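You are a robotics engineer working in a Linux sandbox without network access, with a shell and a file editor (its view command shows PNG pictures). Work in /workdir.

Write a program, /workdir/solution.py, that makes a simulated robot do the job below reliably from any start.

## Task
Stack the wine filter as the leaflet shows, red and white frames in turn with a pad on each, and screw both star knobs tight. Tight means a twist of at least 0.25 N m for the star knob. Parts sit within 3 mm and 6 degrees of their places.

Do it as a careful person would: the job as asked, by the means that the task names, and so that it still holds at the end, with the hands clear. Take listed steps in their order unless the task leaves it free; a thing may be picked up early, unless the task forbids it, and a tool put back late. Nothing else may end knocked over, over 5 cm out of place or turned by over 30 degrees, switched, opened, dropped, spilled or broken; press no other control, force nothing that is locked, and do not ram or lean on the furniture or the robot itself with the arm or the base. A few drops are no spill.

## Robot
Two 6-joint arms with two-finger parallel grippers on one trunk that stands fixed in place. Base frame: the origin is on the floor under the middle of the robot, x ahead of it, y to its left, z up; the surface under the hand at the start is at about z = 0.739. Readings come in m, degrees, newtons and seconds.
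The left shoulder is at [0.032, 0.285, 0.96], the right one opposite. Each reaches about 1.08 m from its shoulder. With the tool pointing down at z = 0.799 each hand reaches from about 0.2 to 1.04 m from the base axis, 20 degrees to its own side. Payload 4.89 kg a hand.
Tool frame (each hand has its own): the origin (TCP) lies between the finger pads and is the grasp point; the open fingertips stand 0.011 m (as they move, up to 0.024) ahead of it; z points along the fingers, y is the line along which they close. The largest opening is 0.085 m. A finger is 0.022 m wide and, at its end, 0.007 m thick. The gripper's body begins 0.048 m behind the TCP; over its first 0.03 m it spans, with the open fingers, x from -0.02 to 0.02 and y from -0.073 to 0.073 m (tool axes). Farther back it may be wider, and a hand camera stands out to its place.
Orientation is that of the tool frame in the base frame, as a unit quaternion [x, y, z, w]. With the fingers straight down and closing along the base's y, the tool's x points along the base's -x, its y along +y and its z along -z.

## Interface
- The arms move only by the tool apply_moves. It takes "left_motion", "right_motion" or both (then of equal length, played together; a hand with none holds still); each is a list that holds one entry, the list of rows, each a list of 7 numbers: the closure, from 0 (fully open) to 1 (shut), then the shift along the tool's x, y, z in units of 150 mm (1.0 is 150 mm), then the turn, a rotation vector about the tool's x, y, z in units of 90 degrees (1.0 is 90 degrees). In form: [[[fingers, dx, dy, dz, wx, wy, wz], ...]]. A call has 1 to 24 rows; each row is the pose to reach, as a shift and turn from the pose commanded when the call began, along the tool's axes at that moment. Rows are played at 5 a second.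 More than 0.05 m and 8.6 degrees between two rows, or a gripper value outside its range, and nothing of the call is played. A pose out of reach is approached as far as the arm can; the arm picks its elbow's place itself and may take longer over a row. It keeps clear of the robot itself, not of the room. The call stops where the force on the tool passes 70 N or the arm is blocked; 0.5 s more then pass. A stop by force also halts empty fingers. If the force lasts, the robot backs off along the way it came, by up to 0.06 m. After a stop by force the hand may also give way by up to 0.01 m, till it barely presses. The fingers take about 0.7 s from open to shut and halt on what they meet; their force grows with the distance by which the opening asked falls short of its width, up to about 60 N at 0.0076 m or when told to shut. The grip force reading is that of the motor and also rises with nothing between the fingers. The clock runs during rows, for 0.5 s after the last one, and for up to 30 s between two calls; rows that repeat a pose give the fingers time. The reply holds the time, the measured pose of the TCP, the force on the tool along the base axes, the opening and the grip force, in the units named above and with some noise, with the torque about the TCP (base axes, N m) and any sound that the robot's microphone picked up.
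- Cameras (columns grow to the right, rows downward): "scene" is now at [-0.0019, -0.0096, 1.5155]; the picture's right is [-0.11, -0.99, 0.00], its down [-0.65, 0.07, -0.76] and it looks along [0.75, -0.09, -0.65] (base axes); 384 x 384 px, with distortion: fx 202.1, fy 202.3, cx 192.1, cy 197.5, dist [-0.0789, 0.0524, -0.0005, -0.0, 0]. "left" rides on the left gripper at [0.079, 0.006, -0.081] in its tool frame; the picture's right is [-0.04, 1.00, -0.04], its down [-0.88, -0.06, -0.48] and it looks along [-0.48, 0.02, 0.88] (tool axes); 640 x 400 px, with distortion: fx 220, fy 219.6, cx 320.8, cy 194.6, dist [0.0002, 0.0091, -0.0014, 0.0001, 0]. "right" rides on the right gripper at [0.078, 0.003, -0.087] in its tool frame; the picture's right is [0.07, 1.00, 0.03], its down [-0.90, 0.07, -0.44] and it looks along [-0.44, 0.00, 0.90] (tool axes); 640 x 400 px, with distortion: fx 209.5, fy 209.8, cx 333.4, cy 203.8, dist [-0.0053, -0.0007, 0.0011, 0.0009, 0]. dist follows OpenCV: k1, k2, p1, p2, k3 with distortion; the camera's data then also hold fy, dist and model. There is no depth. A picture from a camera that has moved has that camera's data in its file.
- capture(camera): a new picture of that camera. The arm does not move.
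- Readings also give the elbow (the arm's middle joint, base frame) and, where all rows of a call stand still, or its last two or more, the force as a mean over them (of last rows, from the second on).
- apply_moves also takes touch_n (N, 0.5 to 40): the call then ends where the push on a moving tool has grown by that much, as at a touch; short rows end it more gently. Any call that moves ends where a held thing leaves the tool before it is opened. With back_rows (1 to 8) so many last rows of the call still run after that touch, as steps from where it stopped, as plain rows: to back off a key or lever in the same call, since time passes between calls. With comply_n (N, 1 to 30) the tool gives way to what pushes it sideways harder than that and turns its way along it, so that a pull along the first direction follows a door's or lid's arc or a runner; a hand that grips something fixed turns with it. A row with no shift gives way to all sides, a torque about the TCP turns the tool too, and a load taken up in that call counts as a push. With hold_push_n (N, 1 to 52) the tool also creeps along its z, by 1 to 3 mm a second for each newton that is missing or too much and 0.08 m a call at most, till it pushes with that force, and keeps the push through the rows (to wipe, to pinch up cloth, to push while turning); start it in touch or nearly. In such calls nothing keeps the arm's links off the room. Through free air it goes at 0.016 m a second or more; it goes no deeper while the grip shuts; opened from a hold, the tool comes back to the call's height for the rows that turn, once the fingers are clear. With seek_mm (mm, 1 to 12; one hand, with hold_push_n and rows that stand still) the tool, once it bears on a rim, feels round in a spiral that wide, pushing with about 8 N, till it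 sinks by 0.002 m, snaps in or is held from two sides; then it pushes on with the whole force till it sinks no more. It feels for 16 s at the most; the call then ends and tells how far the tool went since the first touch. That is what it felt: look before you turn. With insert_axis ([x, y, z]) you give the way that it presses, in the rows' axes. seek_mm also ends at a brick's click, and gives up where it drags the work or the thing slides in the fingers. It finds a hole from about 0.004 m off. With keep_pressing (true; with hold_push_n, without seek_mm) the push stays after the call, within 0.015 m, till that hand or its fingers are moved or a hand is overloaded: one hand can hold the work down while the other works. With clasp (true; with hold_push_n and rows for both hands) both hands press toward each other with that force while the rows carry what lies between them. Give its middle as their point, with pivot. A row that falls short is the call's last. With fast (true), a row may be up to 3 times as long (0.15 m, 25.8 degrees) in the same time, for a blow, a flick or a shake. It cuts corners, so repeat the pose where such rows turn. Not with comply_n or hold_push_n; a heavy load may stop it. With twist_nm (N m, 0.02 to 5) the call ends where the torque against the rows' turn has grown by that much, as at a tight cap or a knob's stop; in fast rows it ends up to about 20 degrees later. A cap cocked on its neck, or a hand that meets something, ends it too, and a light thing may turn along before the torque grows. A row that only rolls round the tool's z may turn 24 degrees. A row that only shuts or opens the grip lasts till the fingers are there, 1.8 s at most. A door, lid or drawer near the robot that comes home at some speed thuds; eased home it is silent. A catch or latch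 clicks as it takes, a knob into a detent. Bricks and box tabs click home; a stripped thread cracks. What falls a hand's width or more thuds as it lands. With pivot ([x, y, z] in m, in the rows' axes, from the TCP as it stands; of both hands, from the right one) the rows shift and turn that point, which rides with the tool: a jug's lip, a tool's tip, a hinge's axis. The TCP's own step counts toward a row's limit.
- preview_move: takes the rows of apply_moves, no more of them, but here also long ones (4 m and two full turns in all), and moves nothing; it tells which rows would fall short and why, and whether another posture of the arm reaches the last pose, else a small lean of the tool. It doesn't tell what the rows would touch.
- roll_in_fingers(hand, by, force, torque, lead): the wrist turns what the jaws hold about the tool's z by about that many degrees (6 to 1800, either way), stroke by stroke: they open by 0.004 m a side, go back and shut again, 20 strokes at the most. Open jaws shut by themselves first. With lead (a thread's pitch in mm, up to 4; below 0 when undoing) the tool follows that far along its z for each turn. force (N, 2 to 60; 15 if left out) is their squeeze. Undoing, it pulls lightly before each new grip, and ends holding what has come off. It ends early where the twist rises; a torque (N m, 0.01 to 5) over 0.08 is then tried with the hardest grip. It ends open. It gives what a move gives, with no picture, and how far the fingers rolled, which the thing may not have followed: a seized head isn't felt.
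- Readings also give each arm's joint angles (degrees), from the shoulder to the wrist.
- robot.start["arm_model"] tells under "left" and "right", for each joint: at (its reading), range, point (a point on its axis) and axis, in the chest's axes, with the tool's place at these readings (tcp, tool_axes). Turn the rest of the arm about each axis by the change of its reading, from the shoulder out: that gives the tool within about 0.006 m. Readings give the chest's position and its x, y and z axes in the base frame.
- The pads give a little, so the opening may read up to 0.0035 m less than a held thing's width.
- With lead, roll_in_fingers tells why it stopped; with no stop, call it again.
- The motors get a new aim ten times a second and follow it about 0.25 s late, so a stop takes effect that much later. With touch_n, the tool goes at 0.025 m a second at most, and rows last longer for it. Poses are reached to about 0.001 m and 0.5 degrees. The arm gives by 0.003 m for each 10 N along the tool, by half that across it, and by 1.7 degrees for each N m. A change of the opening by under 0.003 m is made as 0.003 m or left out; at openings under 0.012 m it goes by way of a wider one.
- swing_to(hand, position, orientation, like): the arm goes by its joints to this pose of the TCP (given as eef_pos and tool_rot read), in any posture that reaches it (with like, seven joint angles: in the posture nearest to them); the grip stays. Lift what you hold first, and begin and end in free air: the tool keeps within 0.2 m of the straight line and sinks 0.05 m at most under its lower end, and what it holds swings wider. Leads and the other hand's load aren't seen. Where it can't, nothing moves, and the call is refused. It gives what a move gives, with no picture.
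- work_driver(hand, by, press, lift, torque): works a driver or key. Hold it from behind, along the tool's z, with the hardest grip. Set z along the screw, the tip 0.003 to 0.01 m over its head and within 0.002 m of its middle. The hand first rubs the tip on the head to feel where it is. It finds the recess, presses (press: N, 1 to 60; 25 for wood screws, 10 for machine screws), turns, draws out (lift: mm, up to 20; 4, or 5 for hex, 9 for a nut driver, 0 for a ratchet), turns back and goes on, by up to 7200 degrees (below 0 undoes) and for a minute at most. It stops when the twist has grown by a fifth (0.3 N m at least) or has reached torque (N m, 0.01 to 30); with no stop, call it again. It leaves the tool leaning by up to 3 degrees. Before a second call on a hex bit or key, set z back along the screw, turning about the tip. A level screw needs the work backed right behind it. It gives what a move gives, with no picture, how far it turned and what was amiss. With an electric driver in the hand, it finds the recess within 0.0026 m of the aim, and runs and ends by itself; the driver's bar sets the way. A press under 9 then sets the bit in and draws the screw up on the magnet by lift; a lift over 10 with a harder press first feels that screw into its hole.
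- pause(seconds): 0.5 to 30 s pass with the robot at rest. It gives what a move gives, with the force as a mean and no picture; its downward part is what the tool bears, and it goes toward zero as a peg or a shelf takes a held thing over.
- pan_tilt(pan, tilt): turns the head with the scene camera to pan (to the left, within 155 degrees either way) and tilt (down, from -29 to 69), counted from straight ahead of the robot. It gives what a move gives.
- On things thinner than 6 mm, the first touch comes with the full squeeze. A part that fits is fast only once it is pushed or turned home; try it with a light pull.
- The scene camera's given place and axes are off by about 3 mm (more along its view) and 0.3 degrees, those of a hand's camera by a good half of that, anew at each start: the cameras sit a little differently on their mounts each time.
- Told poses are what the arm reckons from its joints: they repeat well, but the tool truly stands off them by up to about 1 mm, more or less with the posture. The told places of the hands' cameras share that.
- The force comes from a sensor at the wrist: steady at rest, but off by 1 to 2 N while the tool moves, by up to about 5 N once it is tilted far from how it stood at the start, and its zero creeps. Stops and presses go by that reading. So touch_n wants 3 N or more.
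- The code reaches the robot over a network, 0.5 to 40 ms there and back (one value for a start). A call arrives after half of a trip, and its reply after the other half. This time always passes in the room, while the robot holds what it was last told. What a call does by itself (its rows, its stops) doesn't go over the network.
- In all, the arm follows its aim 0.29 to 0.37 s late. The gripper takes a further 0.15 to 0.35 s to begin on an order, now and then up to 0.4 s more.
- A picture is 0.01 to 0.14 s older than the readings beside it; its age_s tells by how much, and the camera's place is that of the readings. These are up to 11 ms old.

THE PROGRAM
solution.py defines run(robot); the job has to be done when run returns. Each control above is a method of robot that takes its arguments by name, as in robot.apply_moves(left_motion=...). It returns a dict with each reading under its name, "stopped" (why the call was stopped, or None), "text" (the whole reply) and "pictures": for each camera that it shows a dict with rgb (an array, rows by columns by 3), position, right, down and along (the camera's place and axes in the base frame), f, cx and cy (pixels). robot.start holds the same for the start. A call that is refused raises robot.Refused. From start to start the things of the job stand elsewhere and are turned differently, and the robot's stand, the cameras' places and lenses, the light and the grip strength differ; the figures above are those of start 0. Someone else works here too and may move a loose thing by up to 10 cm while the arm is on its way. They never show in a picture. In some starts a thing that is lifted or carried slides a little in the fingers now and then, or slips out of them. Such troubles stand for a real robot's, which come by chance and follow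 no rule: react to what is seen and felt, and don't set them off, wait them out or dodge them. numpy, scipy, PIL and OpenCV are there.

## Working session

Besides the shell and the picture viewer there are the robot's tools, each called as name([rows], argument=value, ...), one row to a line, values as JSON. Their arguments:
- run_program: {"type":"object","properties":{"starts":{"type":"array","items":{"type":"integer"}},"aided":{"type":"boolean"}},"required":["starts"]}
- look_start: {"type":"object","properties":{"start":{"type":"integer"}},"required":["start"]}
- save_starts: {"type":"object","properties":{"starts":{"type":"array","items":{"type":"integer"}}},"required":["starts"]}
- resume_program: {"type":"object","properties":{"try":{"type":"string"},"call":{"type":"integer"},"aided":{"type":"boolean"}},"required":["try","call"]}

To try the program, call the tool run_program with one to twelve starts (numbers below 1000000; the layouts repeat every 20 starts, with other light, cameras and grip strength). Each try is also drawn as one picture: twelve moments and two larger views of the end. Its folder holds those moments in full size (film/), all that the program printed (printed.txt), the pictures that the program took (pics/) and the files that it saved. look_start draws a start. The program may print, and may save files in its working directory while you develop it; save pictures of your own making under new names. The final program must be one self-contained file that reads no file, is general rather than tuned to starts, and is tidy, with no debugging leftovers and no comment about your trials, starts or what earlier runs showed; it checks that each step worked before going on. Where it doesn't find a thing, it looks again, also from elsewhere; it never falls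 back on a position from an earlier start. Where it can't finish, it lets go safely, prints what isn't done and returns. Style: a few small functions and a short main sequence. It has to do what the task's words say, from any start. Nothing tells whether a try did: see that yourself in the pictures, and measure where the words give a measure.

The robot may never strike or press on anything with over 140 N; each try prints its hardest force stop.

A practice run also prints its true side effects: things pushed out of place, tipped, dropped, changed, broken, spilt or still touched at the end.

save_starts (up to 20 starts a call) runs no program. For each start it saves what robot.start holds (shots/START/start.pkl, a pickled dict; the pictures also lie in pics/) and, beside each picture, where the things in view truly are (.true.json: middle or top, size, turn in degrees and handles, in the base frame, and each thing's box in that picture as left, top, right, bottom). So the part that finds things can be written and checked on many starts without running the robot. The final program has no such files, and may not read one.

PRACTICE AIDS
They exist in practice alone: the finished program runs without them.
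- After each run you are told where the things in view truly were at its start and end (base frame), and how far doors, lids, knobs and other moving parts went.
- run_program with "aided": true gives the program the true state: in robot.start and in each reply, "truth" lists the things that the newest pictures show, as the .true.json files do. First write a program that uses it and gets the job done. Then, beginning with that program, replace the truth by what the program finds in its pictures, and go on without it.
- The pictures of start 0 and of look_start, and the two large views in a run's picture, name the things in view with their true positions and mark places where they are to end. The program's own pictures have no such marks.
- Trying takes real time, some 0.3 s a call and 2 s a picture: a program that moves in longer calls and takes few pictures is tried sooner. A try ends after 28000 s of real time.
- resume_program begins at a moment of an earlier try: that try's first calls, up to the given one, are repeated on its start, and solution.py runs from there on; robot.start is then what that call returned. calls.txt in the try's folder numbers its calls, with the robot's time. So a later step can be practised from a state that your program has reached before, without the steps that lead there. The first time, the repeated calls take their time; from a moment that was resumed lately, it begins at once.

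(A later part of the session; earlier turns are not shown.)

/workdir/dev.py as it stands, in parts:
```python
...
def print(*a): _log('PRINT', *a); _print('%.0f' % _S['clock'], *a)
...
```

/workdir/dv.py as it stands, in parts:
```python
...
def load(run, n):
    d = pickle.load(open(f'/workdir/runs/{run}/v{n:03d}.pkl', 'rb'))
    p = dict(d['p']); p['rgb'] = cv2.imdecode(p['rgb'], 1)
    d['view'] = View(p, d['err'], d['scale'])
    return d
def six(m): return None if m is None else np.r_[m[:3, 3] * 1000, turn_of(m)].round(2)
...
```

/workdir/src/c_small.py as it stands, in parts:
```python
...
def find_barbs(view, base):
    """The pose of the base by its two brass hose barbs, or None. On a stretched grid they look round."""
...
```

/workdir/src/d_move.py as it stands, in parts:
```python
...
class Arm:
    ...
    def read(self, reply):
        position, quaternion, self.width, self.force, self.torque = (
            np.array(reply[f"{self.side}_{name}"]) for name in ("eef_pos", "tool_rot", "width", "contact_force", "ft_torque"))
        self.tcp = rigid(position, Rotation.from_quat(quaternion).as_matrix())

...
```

View /workdir/runs/023_start74/film.png

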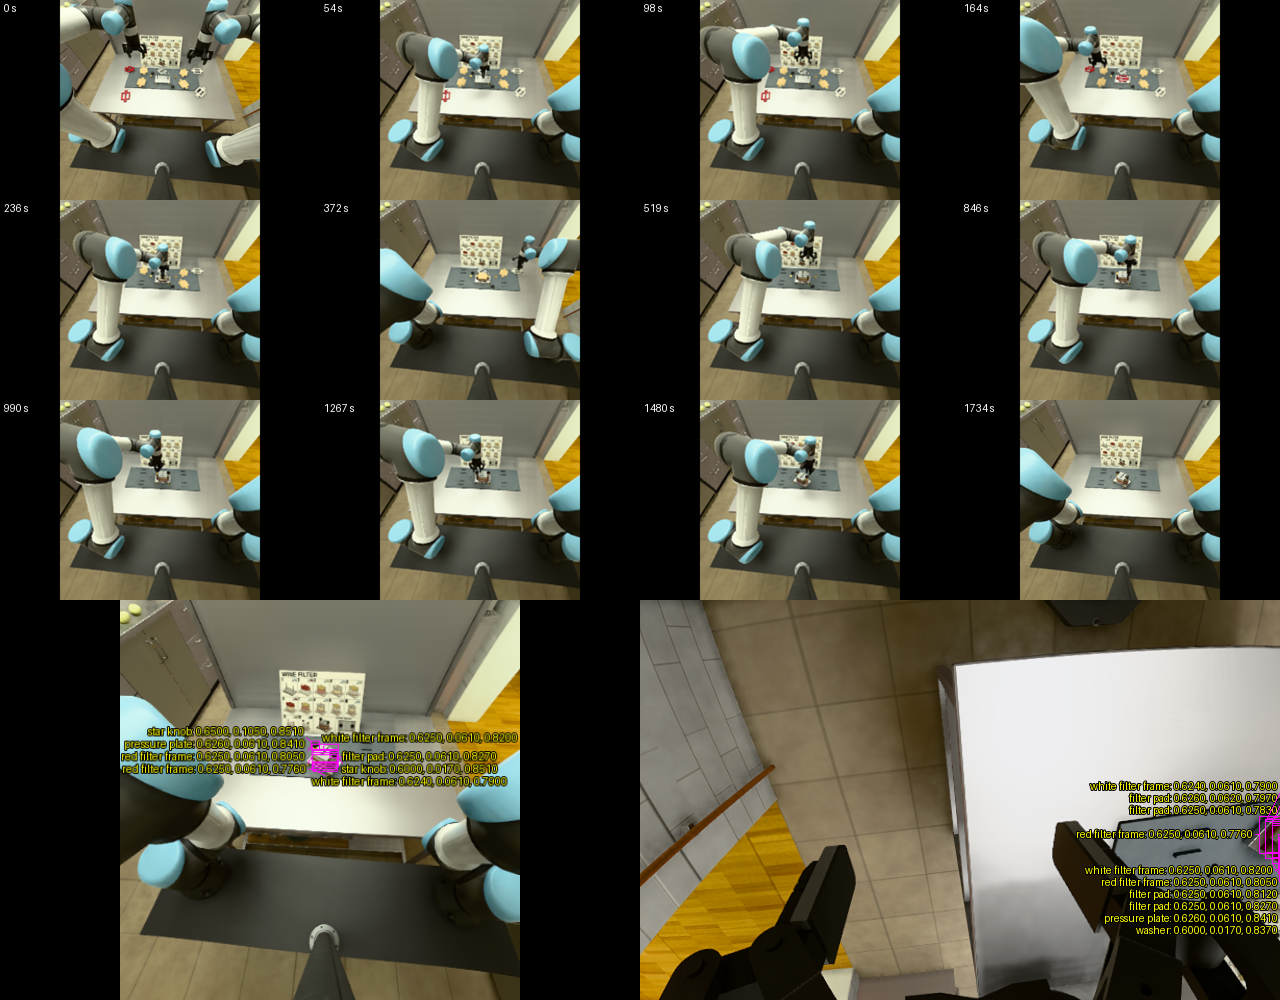

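```bash
cd /workdir; ls runs/023_start74/film; python3 - <<'E'
import cv2,numpy as np
im=cv2.imread('runs/023_start74/film.png')
a=cv2.resize(im[725:795,290:360],None,fx=9,fy=9,interpolation=cv2.INTER_NEAREST)
b=cv2.resize(im[795:885,1210:1280],None,fx=7,fy=7,interpolation=cv2.INTER_NEAREST)
cv2.imwrite('m.png',np.hstack([a,b]))
E
```

```text
00_0s.png
01_54s.png
02_98s.png
03_164s.png
04_236s.png
05_372s.png
06_519s.png
07_846s.png
08_990s.png
09_1267s.png
10_1480s.png
11_1734s.png
```

View /workdir/m.png

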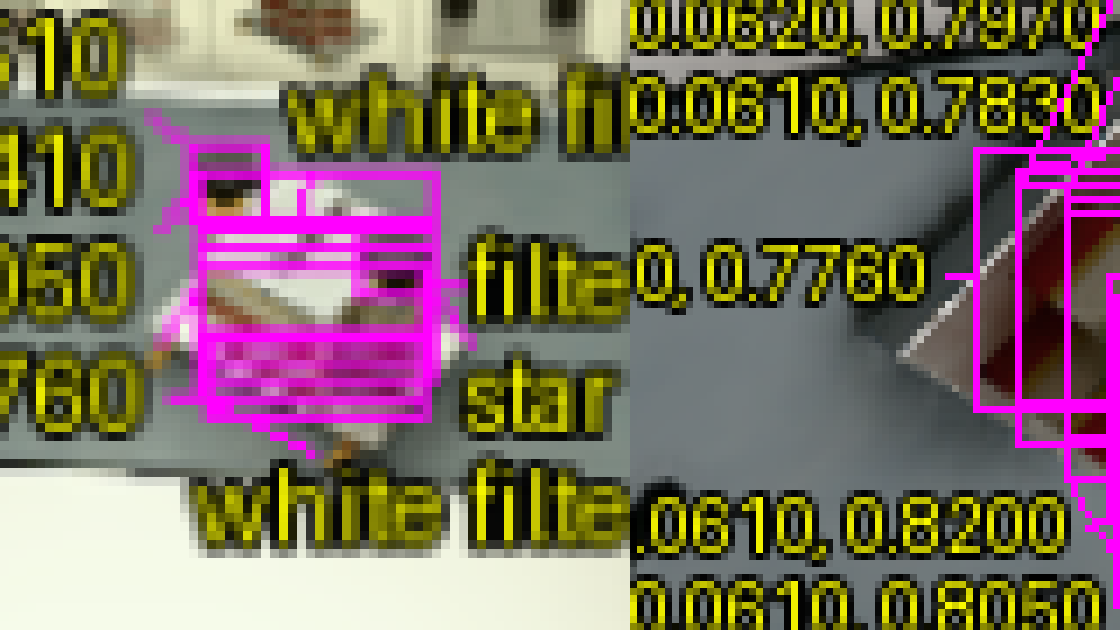

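```bash
cd /workdir; cat tq.py; python3 tq.py 023 | cut -c1-260; grep -h "find_barbs\|calibrate v" runs/023*/log.txt | awk '$1>800 || /calib/' | cut -c1-60 | awk '/calib/{printf "\n"; next}{printf "%s %s %s %s %s %s| ", $1,$4,$5,$6,$7,$8}' | cut -c1-260
```

```text
# tq.py RUNPREFIX: torque readings while tightening
import re, sys, glob
for d in sorted(glob.glob(f'/workdir/runs/{sys.argv[1]}*')):
    out = d.split('/')[-1]
    for l in open(d + '/log.txt'):
        if 'wrench>' in l: out += ' /'
        if ' start_thread' in l and '[' not in l or 'retighten>' in l: out += '\n  '
        m = re.search(r"\['wrench'\] (\w*).* T \[([^\]]*)\]", l)
        if m:
            t = [float(x) for x in m.group(2).split()]
            out += ' %d%s%s' % (round(t[2] * 100), '*' if abs(t[0]) + abs(t[1]) > 0.8 else '', '!' if m.group(1) else '')
    print(out)
023_start65 / 11 10 14 14 12 13 12 14 14 15 16 14 18 17 16 / 16 16 21 18 19 17 23 26 21 22 18 24 26 26 23 / 21 23 27 28 21 24 24 26 28 27 47 / 1 10 10 9 13 12 9 12 11 13 14 14 18 20 15 / 17 17 18 20 22 22 24 27 26 31 28 30 31 33 36 / 28 74
   / 26 45
   / -3!
023_start66 / 9 10 10 8 7 15 10 16 18 12 24 17 20 26 18 / 20 11 7 11 9 9 12 10 8 7 5 -5 0 15 22 / 18 15 15 18 11 25 27 32 31 9 20 29 25 33 20 / 39 45 / 12 23 25 29 37 37 47
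   / -1 14 19 22 26 31 38 41 49
   / 12 50
023_start67 / 6 7 12 11 10 10 11 9 11 11 13 10 11 11 13 / 8 14 14 14 17 14 15 19 15 20 20 19 22 18 25 / 19 21 23 25 26 25 26 25 50 / 7 13 12 9 10 12 11 14 11 13 18 20 17 20 18 / 18 19 21 21 24 24 24 26 26 28 30 33 31 55
   / 23 39 44
   / 8!
023_start68
023_start69 / 5 12 13 13 13 17 13 14 13 14 19 19 20 25 22 / 22 24 23 20 30 36 27 27 33 39 30 31 32 33 33 / 27 34 30 34 37 36 37 20 31 31 50 / 5 4 5 6 11 5 6 8 7 8 11 10 7 0 9 / 5 12 12 13 16 19 20 24 23 24 29 24 36 69
   / 48
   / 47
023_start70 / 11 10 14 16 11 17 14 16 19 17 17 19 20 19 20 / 16 17 14 20 22 22 28 23 28 25 26 25 32 24 37 / 27 31 26 28 32 31 34 56 / 10 10 9 10 11 11 13 13 16 17 18 16 19 17 17 / 21 18 17 22 25 23 26 32 32 31 39 34 35 38 36 / 12!
   / 7!
   / 11!
023_start71 / -2 1 7 3 10 16 10 10 20 10 15 19 12 16 10 / 16 19 9 5 23 3 21 15 13 12 20 14 12 14 16 / 11 19 18 18 22 31 27 39 / 8 8 9 15 18 22 26 28 34 41
   / 33 38 45
   / 2!
023_start72 / 4 -1 9 4 4 9 12 3 18 11 18 8 7 21 6 / 6 13 12 15 11* 6 16 12 13 10 16 17 23 20 5 / 8 0 7 15 7 28 22 29 28 15 17 21 26 18 37 / 5* 12 15 15 16 5 2 23 47
023_start73 / 6 1 8 8 11 12 9 12 14 13 10 14 12 13 16 / 15 18 17 17 17 18 20 19 21 19 24 21 24 24 23 / 20 26 23 24 26 27 23 26 29 26 29 35 30 32 32 / 24 40 / 6 5 6 4 5 8 10 8 9 10 10 12 9 13 12 / 13 12 13 13 15 15 15 17 17 19 24 20 23 24 22 / 22 27 28 29 30 32
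   / 27 50
   / 28 34 34 35 37 41 36
023_start74 / 6 11 11 9 7 9 9 9 11 11 12 11 14 14 10 / 15 16 16 13 13 19 17 17 16 13 15 18 19 16 16 / 21 19 20 20 23 22 22 21 23 22 23 24 24 51 / 6 8 10 9 6 11 11 11 10 14 13 12 11 15 12 / 13 14 14 16 18 16 18 18 21 20 20 21 25 25 24 / 2!
   / 3 1 1 2 2 2 3 1 2 2 3 2 2 11 22 / 1 3 4 2 3 2 1 2 2 2 1 1 2 3 2 / 3 4 1 3 3 4 2 2 2 3 2 1 2 2 1 / 2 2 1 3 1 2 3 3 2 2 3 2 2 1 3 / 2 3 2 3 2 2 2 1 3 3 3 2 1 2 3 / 2 3 1 2 3 2 1 2 2 3 2 3 1 -1 2 / 3 3 2 3 1 1 2 2 3 2 1 1 1 2 0 / 1 2 0 2 2 2 3 0 1 3 0 0 1 4 
023_start77 / 5 8 8 9 9 13 15 21 9 8 10 25 16 27 25 / 15 12* 17 20 10 3 18 17 27 30 39 47 / 14 27 29 36 40
   / 14 15 21 23 31 33 38 47
   / 4!
023_start79 / 10 9 9 11 9 12 15 16 19 17 16 20 16 16 22 / 15 18 22 22 19 20 22 27 21 21 20 21 18 20 26 / 29 25 21 19 23 4! / 10 7 8 8 8 8 10 13 11 10 10 12 10 13 15 / 13 18 15 18 15 17 15 18 20 20 20 20 23 23 22 / 20 10!
   / 36 54
   / 11!

1104.2 [-0.74 0.26 0.16]  | 1528.8 [ -0.01 -6.22 -11.26] | 1530.6 [0.03 0.83 0.04]  | 1532.3 [-0.42 -0.91 0.19]  | 
1071.5 [ -2.86 6.94 -11.09] | 1073.4 [0.04 0.49 0.28]  | 1075.2 [-0.11 -0.51 -0.03]  | 1308.8 [-0.32 -0.95 0.21]  | 1310.7 [0.09 0.62 0.06]  | 1312.5 [ 0.04 -0.3 -0.08] | 
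1015.0 [ 0.3 -0.11 -0.07] | 1325.4 [-0.19 0.06 -0.2 ] | 

975.8 [-0.09 0.04 -0.33]  | 1259.6 [-0.42 0.07 -0.32]  | 
941.7 [-0.19 0.16 -0.18]  | 1248.8 [0.61 1.53 2.8 ] | 1250.5 [-0.22 0.9 -0.04]  | 1252.2 [ 0.46 -1. 0.01] | 
1044.8 [-1.53 2.37 -5.29]  | 1046.5 [-0.02 0.75 0.03]  | 1048.3 [ 0.33 -0.55 -0.08] | 1369.7 [-0.74 -0.26 -0.91]  | 1371.5 [-0.26 0.36 0.15]  | 1373.2 [ 0.09 -0.61 -0.17] | 
956.2 [ 3.51 -1.38 -4.58] | 957.9 [0.1 0.71 0.16]  | 959.6 [-0.28 -0.74 -0.26]  | 
1066.3 [-0.73 3.19 -3.45]  | 1068.2 [0.25 0.99 0.17]  | 1070.1 [-0.14 -1.12 -0.12]  | 1445.4 [ 0. 0.01 -0.16] | 
946.3 [ 0.25 0.73 -0.35] | 948.2 [ 0.14 0.32 -0.06] | 950.0 [ 0.12 -0.35 -0.02] | 1336.7 False    | 1338.5 False    | 1340.3 False    | 
932.9 [ 0.74 0.09 -1.02] | 934.7 [-0.36 0.93 0.27]  | 936.5 [ 0.39 -1.31 0.03] | 1192.7 [-0.63 -2.01 -0.64]  | 1194.5 [-0.33 1.11 0.18]  | 1196.3 [ 0.46 -0.66 -0.38] | 
1020.8 [-0.11 0.67 -0.7 ] | 1022.6 [ 0.15 0.73 -0.02] | 1024.4 [-0.16 -0.64 0.1 ] | 1330.9 [-0.15 0.6 -0.24]  | 
```

```bash
cd /workdir; for r in 72 66; do echo == $r; awk '$1>560 && $1<1080' runs/023_start$r/log.txt | grep -v "\['wrench'\]  \|thread_on" | grep "ROLL\|clasp\|SHORT\|start_thread" | sed -E "s/ +/ /g; s/'text[^']*'//" | cut -c1-330 | tail -22; done
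```

```text
== 72
 592.6 . l ['start_thread'] TOUCH [ 51. -0.3 109.9] lag [ 0.3 -0.3 0. ] [ 0.5 -0.2 0. ] F [ 1.4 1.2 -1.7] w 0.0303
 596.2 . l ['start_thread'] [ 51. 1.3 109.7] lag [-0.4 1. 1.3] [-0.2 -0.2 0.2] F [-1.2 3.4 -0.2] w 0.0303 T [-0.17 -0.26 0.01] yaw 27.3
 658.8 ROLL ['fingers rolled: 840.0', 'strokes: 6'] [ 51.7 0.6 110.1 -0.4 0.4 -59.7] [1. 1.2 0.8] [-0.15 0.12 0. ] 0.0449
 719.1 ROLL ['fingers rolled: 840.0', 'strokes: 6'] [ 51.2 0.7 108.7 -0.4 -0.1 -60.2] [-0.4 0.7 1.3] [-0.09 -0.08 0.01] 0.0449
 739.3 ROLL ['fingers rolled: 99.0', 'strokes: 3', 'stopped: the twist at the wrist rose to the torque asked for'] [ 50.7 0.2 108.6 0. -0.2 14.7] [0.6 0.9 0.5] [-0.11 0.08 0.01] 0.0449
 756.0 clasp 0.0309
 798.5 ROLL ['fingers rolled: 1.0', 'strokes: 2', 'stopped: the twist at the wrist rose to the torque asked for'] [ 52.3 -0. 104.1 0.2 -0.3 68.8] [0.7 2. 0.4] [-0.27 0.09 -0.01] 0.0513
 814.7 clasp 0.0337
 856.1 ROLL ['fingers rolled: 0.0', 'strokes: 2', 'stopped: the twist at the wrist rose to the torque asked for'] [ 50.1 -2.2 104.3 -0.9 -0.2 107.6] [0.4 1.2 0.9] [-0.19 0.02 0.01] 0.0507
 871.5 clasp 0.0313
 915.0 ROLL ['fingers rolled: 1.0', 'strokes: 2', 'stopped: the twist at the wrist rose to the torque asked for'] [ 47.8 -2.5 105.3 -0.4 0.8 114.1] [0.7 1.4 0.2] [-0.18 0.08 0. ] 0.0483
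 920.9 . l ['clasp'] [ 48.8 -1.5 105.8] lag [-2.3 -1.5 1.5] [0.3 0.3 0.2] F [-10.3 -5.9 2.8] w 0.0354
 923.9 . l ['clasp'] [ 48.7 -1.8 105.7] lag [-2.4 -1.8 1.4] [0.2 0.3 0.3] F [-1. 0.8 0.2] w 0.0476
 933.1 . l ['clasp'] [ 49. -2.3 107.8] lag [-2.1 -2.3 3.5] [0.6 0.6 0.1] F [ -9.5 -11.3 11.3] w 0.0326
 933.1 clasp 0.0326
 934.9 . l ['wrench'] SHORT [ 49. -3.2 107. ] lag [0. 0. 0.] [-0. -0. 0.] F [-12.5 -16.7 26.1] w 0.0326
 954.6 . l ['screwed_down'] SHORT [ 53.4 2.2 137.2] lag [0. 0. 0.] [0. 0. 0.] F [-1.9 1.1 0.7] w 0.0476
== 66
 733.8 . l ['start_thread'] TOUCH [ 50.7 0.2 108.9] lag [0. 0.1 0. ] [-0.4 0.2 0.1] F [0.5 0.3 0.1] w 0.03
 737.5 . l ['start_thread'] [ 50.8 -0.9 108.6] lag [ 0.4 -0.6 1.2] [-0. 0.1 0. ] F [ 3.3 -2.7 2. ] w 0.03 T [0.14 0.02 0.04] yaw 40.7
 800.6 ROLL ['fingers rolled: 840.0', 'strokes: 6'] [ 50.8 -0.3 108.9 -0.9 -0.3 -59.3] [-0.5 -0.9 -0.5] [ 0.11 -0.09 0. ] 0.0448
 868.7 ROLL ['fingers rolled: 785.0', 'strokes: 7', 'stopped: the twist at the wrist rose to the torque asked for'] [ 50.9 -0.3 106.5 -0.7 -0.1 32.2] [ 0.4 -0.2 0.1] [0.02 0.05 0.01] 0.0448
 880.9 clasp 0.0308
 923.6 ROLL ['fingers rolled: 0.0', 'strokes: 2', 'stopped: the twist at the wrist rose to the torque asked for'] [ 50.6 -1.2 103.1 -0.4 -0. 30.2] [-0.4 -0.2 -0.5] [ 0.02 -0.05 0.01] 0.0507
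 942.3 clasp 0.0344
 986.8 ROLL ['fingers rolled: 0.0', 'strokes: 2', 'stopped: the twist at the wrist rose to the torque asked for'] [ 50.7 -1.4 103.3 0. 0.2 51.3] [-0.6 -0.9 -0.4] [ 0.13 -0.09 0. ] 0.0473
1002.7 clasp 0.0316
1046.3 ROLL ['fingers rolled: 0.0', 'strokes: 2', 'stopped: the twist at the wrist rose to the torque asked for'] [ 48.6 0.2 102.8 0.2 0.3 57. ] [-0.7 -0.7 -0.5] [ 0.09 -0.1 0. ] 0.0496
1057.7 clasp 0.03
```

```bash
cd /workdir; cat > t44.py <<'E'
from dv import *
import re
for run in ('023_start68','023_start71','023_start70'):
    ns=[int(m) for m in re.findall(r'find_barbs v(\d+)',open(f'runs/{run}/log.txt').read())]
    b0=load(run,ns[0])['base']; print(run)
    for n in ns[:19]:
        d=load(run,n); b=b0; out=[]
        for k in range(3):
            b=find_barbs(d['view'],b); out.append(six(inv(b0)@b)[[0,1,5]])
        print(n,out[0],out[2],'tcp',six(inv(b0)@d['tcp'])[:3],'age',d['p'].get('age_s'))
E
python3 t44.py
```

```text
023_start68
24 [-0.7   0.25  0.29] [-0.7   0.25  0.28] tcp [  0.23  40.25 150.2 ] age 0.022
25 [-0.43  0.84  0.46] [-0.32  0.8   0.34] tcp [ -0.51 -60.15 149.8 ] age 0.023
26 [-0.38  0.22  0.27] [-0.43  0.22  0.3 ] tcp [ -0.45  40.75 150.  ] age 0.037
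33 [-0.24  0.29  0.25] [-0.29  0.34  0.29] tcp [ -0.81  40.4  150.4 ] age 0.027
37 [-0.35  0.27  0.23] [-0.37  0.3   0.25] tcp [ -0.28  40.27 150.  ] age 0.043
43 [-0.48  0.13  0.3 ] [-0.51  0.1   0.32] tcp [ -0.51  41.15 149.7 ] age 0.034
45 [-0.33  0.28  0.2 ] [-0.4   0.35  0.26] tcp [ -0.56  40.13 149.5 ] age 0.019
51 [-0.42  0.15  0.22] [-0.45  0.15  0.26] tcp [ -0.14  40.7  150.5 ] age 0.046
57 [-0.37  0.1   0.21] [-0.46  0.16  0.29] tcp [ -0.44  41.36 150.2 ] age 0.015
58 [-0.29  0.83  0.26] [-0.3   0.86  0.25] tcp [ -0.16 -59.8  149.7 ] age 0.019
59 [-0.28  0.25  0.23] [-0.35  0.32  0.29] tcp [ -0.74  40.61 150.1 ] age 0.043
63 [-0.31  0.17  0.17] [-0.39  0.24  0.23] tcp [ -0.5   41.05 150.2 ] age 0.025
70 [-0.47  0.2   0.29] [-0.48  0.19  0.29] tcp [ -0.53  41.25 150.2 ] age 0.038
74 [-0.26  0.28  0.15] [-0.31  0.34  0.19] tcp [ -0.37  40.87 149.8 ] age 0.043
84 [-0.36  0.38  0.24] [-0.39  0.44  0.26] tcp [ -0.16  40.8  149.8 ] age 0.019
90 [-0.35  0.19  0.11] [-0.37  0.2   0.12] tcp [ -0.82  41.2  150.7 ] age 0.032
023_start71
24 [-0.06  0.48  0.01] [-0.06  0.51  0.02] tcp [  0.71  39.83 150.  ] age 0.114
28 [-0.07  0.33  0.01] [-0.06  0.35 -0.02] tcp [ -0.06  40.12 149.6 ] age 0.129
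33 [-0.11  0.37 -0.07] [-0.11  0.38 -0.07] tcp [ -0.03  40.42 150.1 ] age 0.108
35 [-0.12  0.59 -0.07] [-0.1   0.69 -0.1 ] tcp [  0.08  39.6  150.2 ] age 0.129
39 [-0.04  0.49 -0.06] [-0.06  0.52 -0.05] tcp [  0.35  40.27 149.8 ] age 0.135
43 [-0.21  0.61 -0.02] [-0.15  0.7  -0.07] tcp [ -0.19  39.93 149.8 ] age 0.124
47 [-0.16  0.36  0.03] [-0.16  0.4   0.02] tcp [  0.04  40.11 150.3 ] age 0.13
52 [-0.02  0.51  0.01] [-0.02  0.57 -0.02] tcp [ -0.14  40.33 150.3 ] age 0.136
56 [0.1  0.36 0.  ] [ 0.1   0.43 -0.01] tcp [  0.2   39.79 150.5 ] age 0.122
60 [-0.13  0.33  0.07] [-0.12  0.38  0.06] tcp [  0.47  40.36 149.8 ] age 0.141
66 [-0.3   0.44  0.01] [-0.27  0.52 -0.03] tcp [  0.16  40.3  150.1 ] age 0.119
72 [-0.11  0.4   0.08] [-0.05  0.47  0.02] tcp [  0.05  39.3  149.9 ] age 0.118
78 [-1.53  2.37 -5.29] [-1.31  2.52 -5.35] tcp [ -0.12  39.62 149.6 ] age 0.122
79 [-1.48  3.09 -5.33] [-1.46  3.06 -5.28] tcp [ -6.75 -57.53 149.8 ] age 0.131
80 [-1.38  2.44 -5.3 ] [-1.16  2.62 -5.37] tcp [  1.72  42.64 150.1 ] age 0.115
101 [-2.28  2.84 -6.27] [-2.24  2.96 -6.16] tcp [  1.64  42.85 149.5 ] age 0.118
102 [-2.61  3.46 -5.92] [-2.48  3.19 -6.01] tcp [ -9.15 -56.46 149.9 ] age 0.126
103 [-2.44  2.76 -6.31] [-2.43  2.8  -6.17] tcp [  2.06  43.01 149.8 ] age 0.124
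023_start70
24 [ 0.01 -0.03  0.17] [-0.01 -0.03  0.18] tcp [  0.51  40.32 150.4 ] age 0.123
28 [ 0.09 -0.22  0.08] [ 0.07 -0.26  0.11] tcp [  0.31  40.31 149.9 ] age 0.105
32 [-0.14 -0.07  0.14] [-0.16 -0.07  0.17] tcp [  0.2  40.5 150.1] age 0.106
36 [-0.13 -0.1   0.11] [-0.14 -0.1   0.12] tcp [ -0.15  39.68 150.2 ] age 0.118
41 [-0.3   0.    0.17] [-0.31 -0.05  0.18] tcp [  0.33  40.11 150.3 ] age 0.11
45 [-0.23  0.04  0.13] [-0.26  0.04  0.16] tcp [ -0.35  39.67 149.7 ] age 0.121
50 [ 0.04 -0.3   0.13] [-0.01 -0.36  0.18] tcp [  0.32  40.21 150.3 ] age 0.111
54 [-0.22 -0.1   0.13] [-0.26 -0.14  0.16] tcp [  0.11  40.39 149.7 ] age 0.117
58 [-0.06 -0.07  0.18] [-0.07 -0.08  0.18] tcp [  0.24  39.9  149.7 ] age 0.123
64 [-0.23 -0.04  0.16] [-0.26 -0.03  0.19] tcp [ -0.26  39.77 149.9 ] age 0.106
70 [-0.12  0.    0.18] [-0.14 -0.03  0.2 ] tcp [ -0.37  40.07 149.8 ] age 0.111
86 [-0.19  0.16 -0.18] [-0.17  0.17 -0.2 ] tcp [ -0.17  40.08 149.6 ] age 0.126
92 [0.61 1.53 2.8 ] [0.62 1.51 2.76] tcp [ -0.27  39.97 149.5 ] age 0.119
93 [0.26 2.33 2.88] [0.26 2.4  2.87] tcp [  3.11 -58.6  149.6 ] age 0.114
94 [0.87 1.34 2.81] [0.92 1.4  2.72] tcp [ -1.33  42.71 149.5 ] age 0.099
```

```bash
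cd /workdir; python3 - <<'E'
import re,glob
for d in sorted(glob.glob('runs/023*')+glob.glob('runs/019*')):
    L=open(d+'/log.txt').read()
    s=float(re.search(r'scale (\S+)',L).group(1))
    for seg in L.split('add> =====')[1:]:
        if seg.split()[1]!='knob': continue
        x0=52*s*(1 if seg.split()[0]=='11' else -1)
        out=[]
        for m in re.finditer(r'see_held v(\d+) \[([^\]]*)\] at \[([^\]]*)\]',seg):
            p=[float(t) for t in m.group(3).split()]; out.append('%.1f,%.1f,%.1f'%(p[0]-x0,p[1],p[2]-102*s))
        pl=re.findall(r'lean (\d+)',seg)
        print(d[-2:],'lean',pl[-1:] ,' | '.join(out[1:])[:330])
E
```

```text
62 lean ['0'] -0.7,0.2,11.6 | -0.7,-0.0,-0.2 | -0.5,-0.4,-5.2
62 lean ['0'] -0.6,-0.4,0.1 | -0.1,-0.2,0.1 | 0.4,1.1,0.1 | 0.1,0.0,0.2 | 0.0,-0.7,0.1 | 0.1,-0.4,0.1 | 0.7,1.2,0.0 | 0.2,-0.3,0.1 | -0.3,0.8,0.3 | -0.5,-0.4,12.2 | -0.5,-0.0,-4.9
63 lean ['0'] -0.0,-0.8,-5.4
63 lean ['0'] 0.2,0.4,-5.6
64 lean ['0'] 0.4,0.0,-4.6
64 lean ['0'] -0.1,-0.6,-4.3
76 lean ['0'] 0.3,-0.0,12.1 | 0.4,0.3,-5.7
76 lean ['0'] -0.2,-0.3,-5.2
65 lean ['0'] -0.0,-0.2,1.1 | 0.4,-0.6,0.8 | -1.0,0.4,1.6 | 0.8,-0.7,-4.8
65 lean ['0'] 0.1,0.4,0.2 | -0.5,-0.7,-4.8
66 lean ['0'] 0.6,-0.1,-1.2 | -0.9,0.1,-0.1 | 0.8,0.4,-1.4 | 0.0,-1.5,-0.1 | 0.3,-0.4,-4.8
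66 lean ['0'] 0.3,0.2,0.1 | -0.2,-0.5,-0.6 | 0.1,1.2,0.3 | -0.3,-1.2,-5.4
67 lean ['0'] -0.0,-0.1,-5.2
67 lean ['0'] -0.1,0.3,-5.5
69 lean ['0'] 0.4,-0.1,-5.8
69 lean ['0'] -0.1,0.6,-5.3
70 lean ['0'] 0.0,0.8,1.1 | 0.1,-0.7,0.0 | -0.1,1.4,1.1 | 0.9,0.3,0.9 | 0.5,-0.3,0.4 | 0.5,-0.4,-0.1 | -0.1,1.5,1.1 | 0.7,0.3,1.2 | -0.8,0.4,1.0 | 1.1,1.4,0.9 | 1.0,-1.8,-5.8
70 lean ['0'] -0.1,-0.8,-5.8
71 lean ['0'] 0.2,0.3,-5.3
71 lean ['0'] 0.1,1.0,1.4 | 0.5,-0.1,1.4 | 0.3,1.1,1.5 | -0.1,-1.4,0.6 | 0.1,0.8,1.2 | 0.2,0.3,1.3 | 0.7,1.1,1.2 | 0.3,-0.1,1.3 | -1.0,1.4,1.4 | 2.0,0.5,1.6 | -0.5,0.2,1.3 | 0.1,2.1,1.3 | 1.5,-0.8,1.3 | -1.6,1.2,1.3 | 1.2,1.1,1.3 | -0.7,-2.2,-3.8
72 lean ['0'] -0.1,0.2,-5.2
72 lean [] 
73 lean ['0'] 0.3,-0.5,-4.2
73 lean ['0'] -0.4,-0.5,-4.0
74 lean ['0'] 0.3,0.1,-5.1
74 lean ['0'] -0.5,0.3,-0.1 | -1.5,0.2,-0.1 | 0.5,1.5,-0.3 | -0.3,-1.8,-5.2
77 lean ['0'] -0.0,-0.2,-5.0
77 lean ['0'] 0.1,0.2,0.4 | -0.6,0.1,-4.8
79 lean ['0'] 0.1,0.8,-4.4
79 lean ['0'] -0.3,-0.2,-1.4 | -0.4,-0.4,-4.5
```

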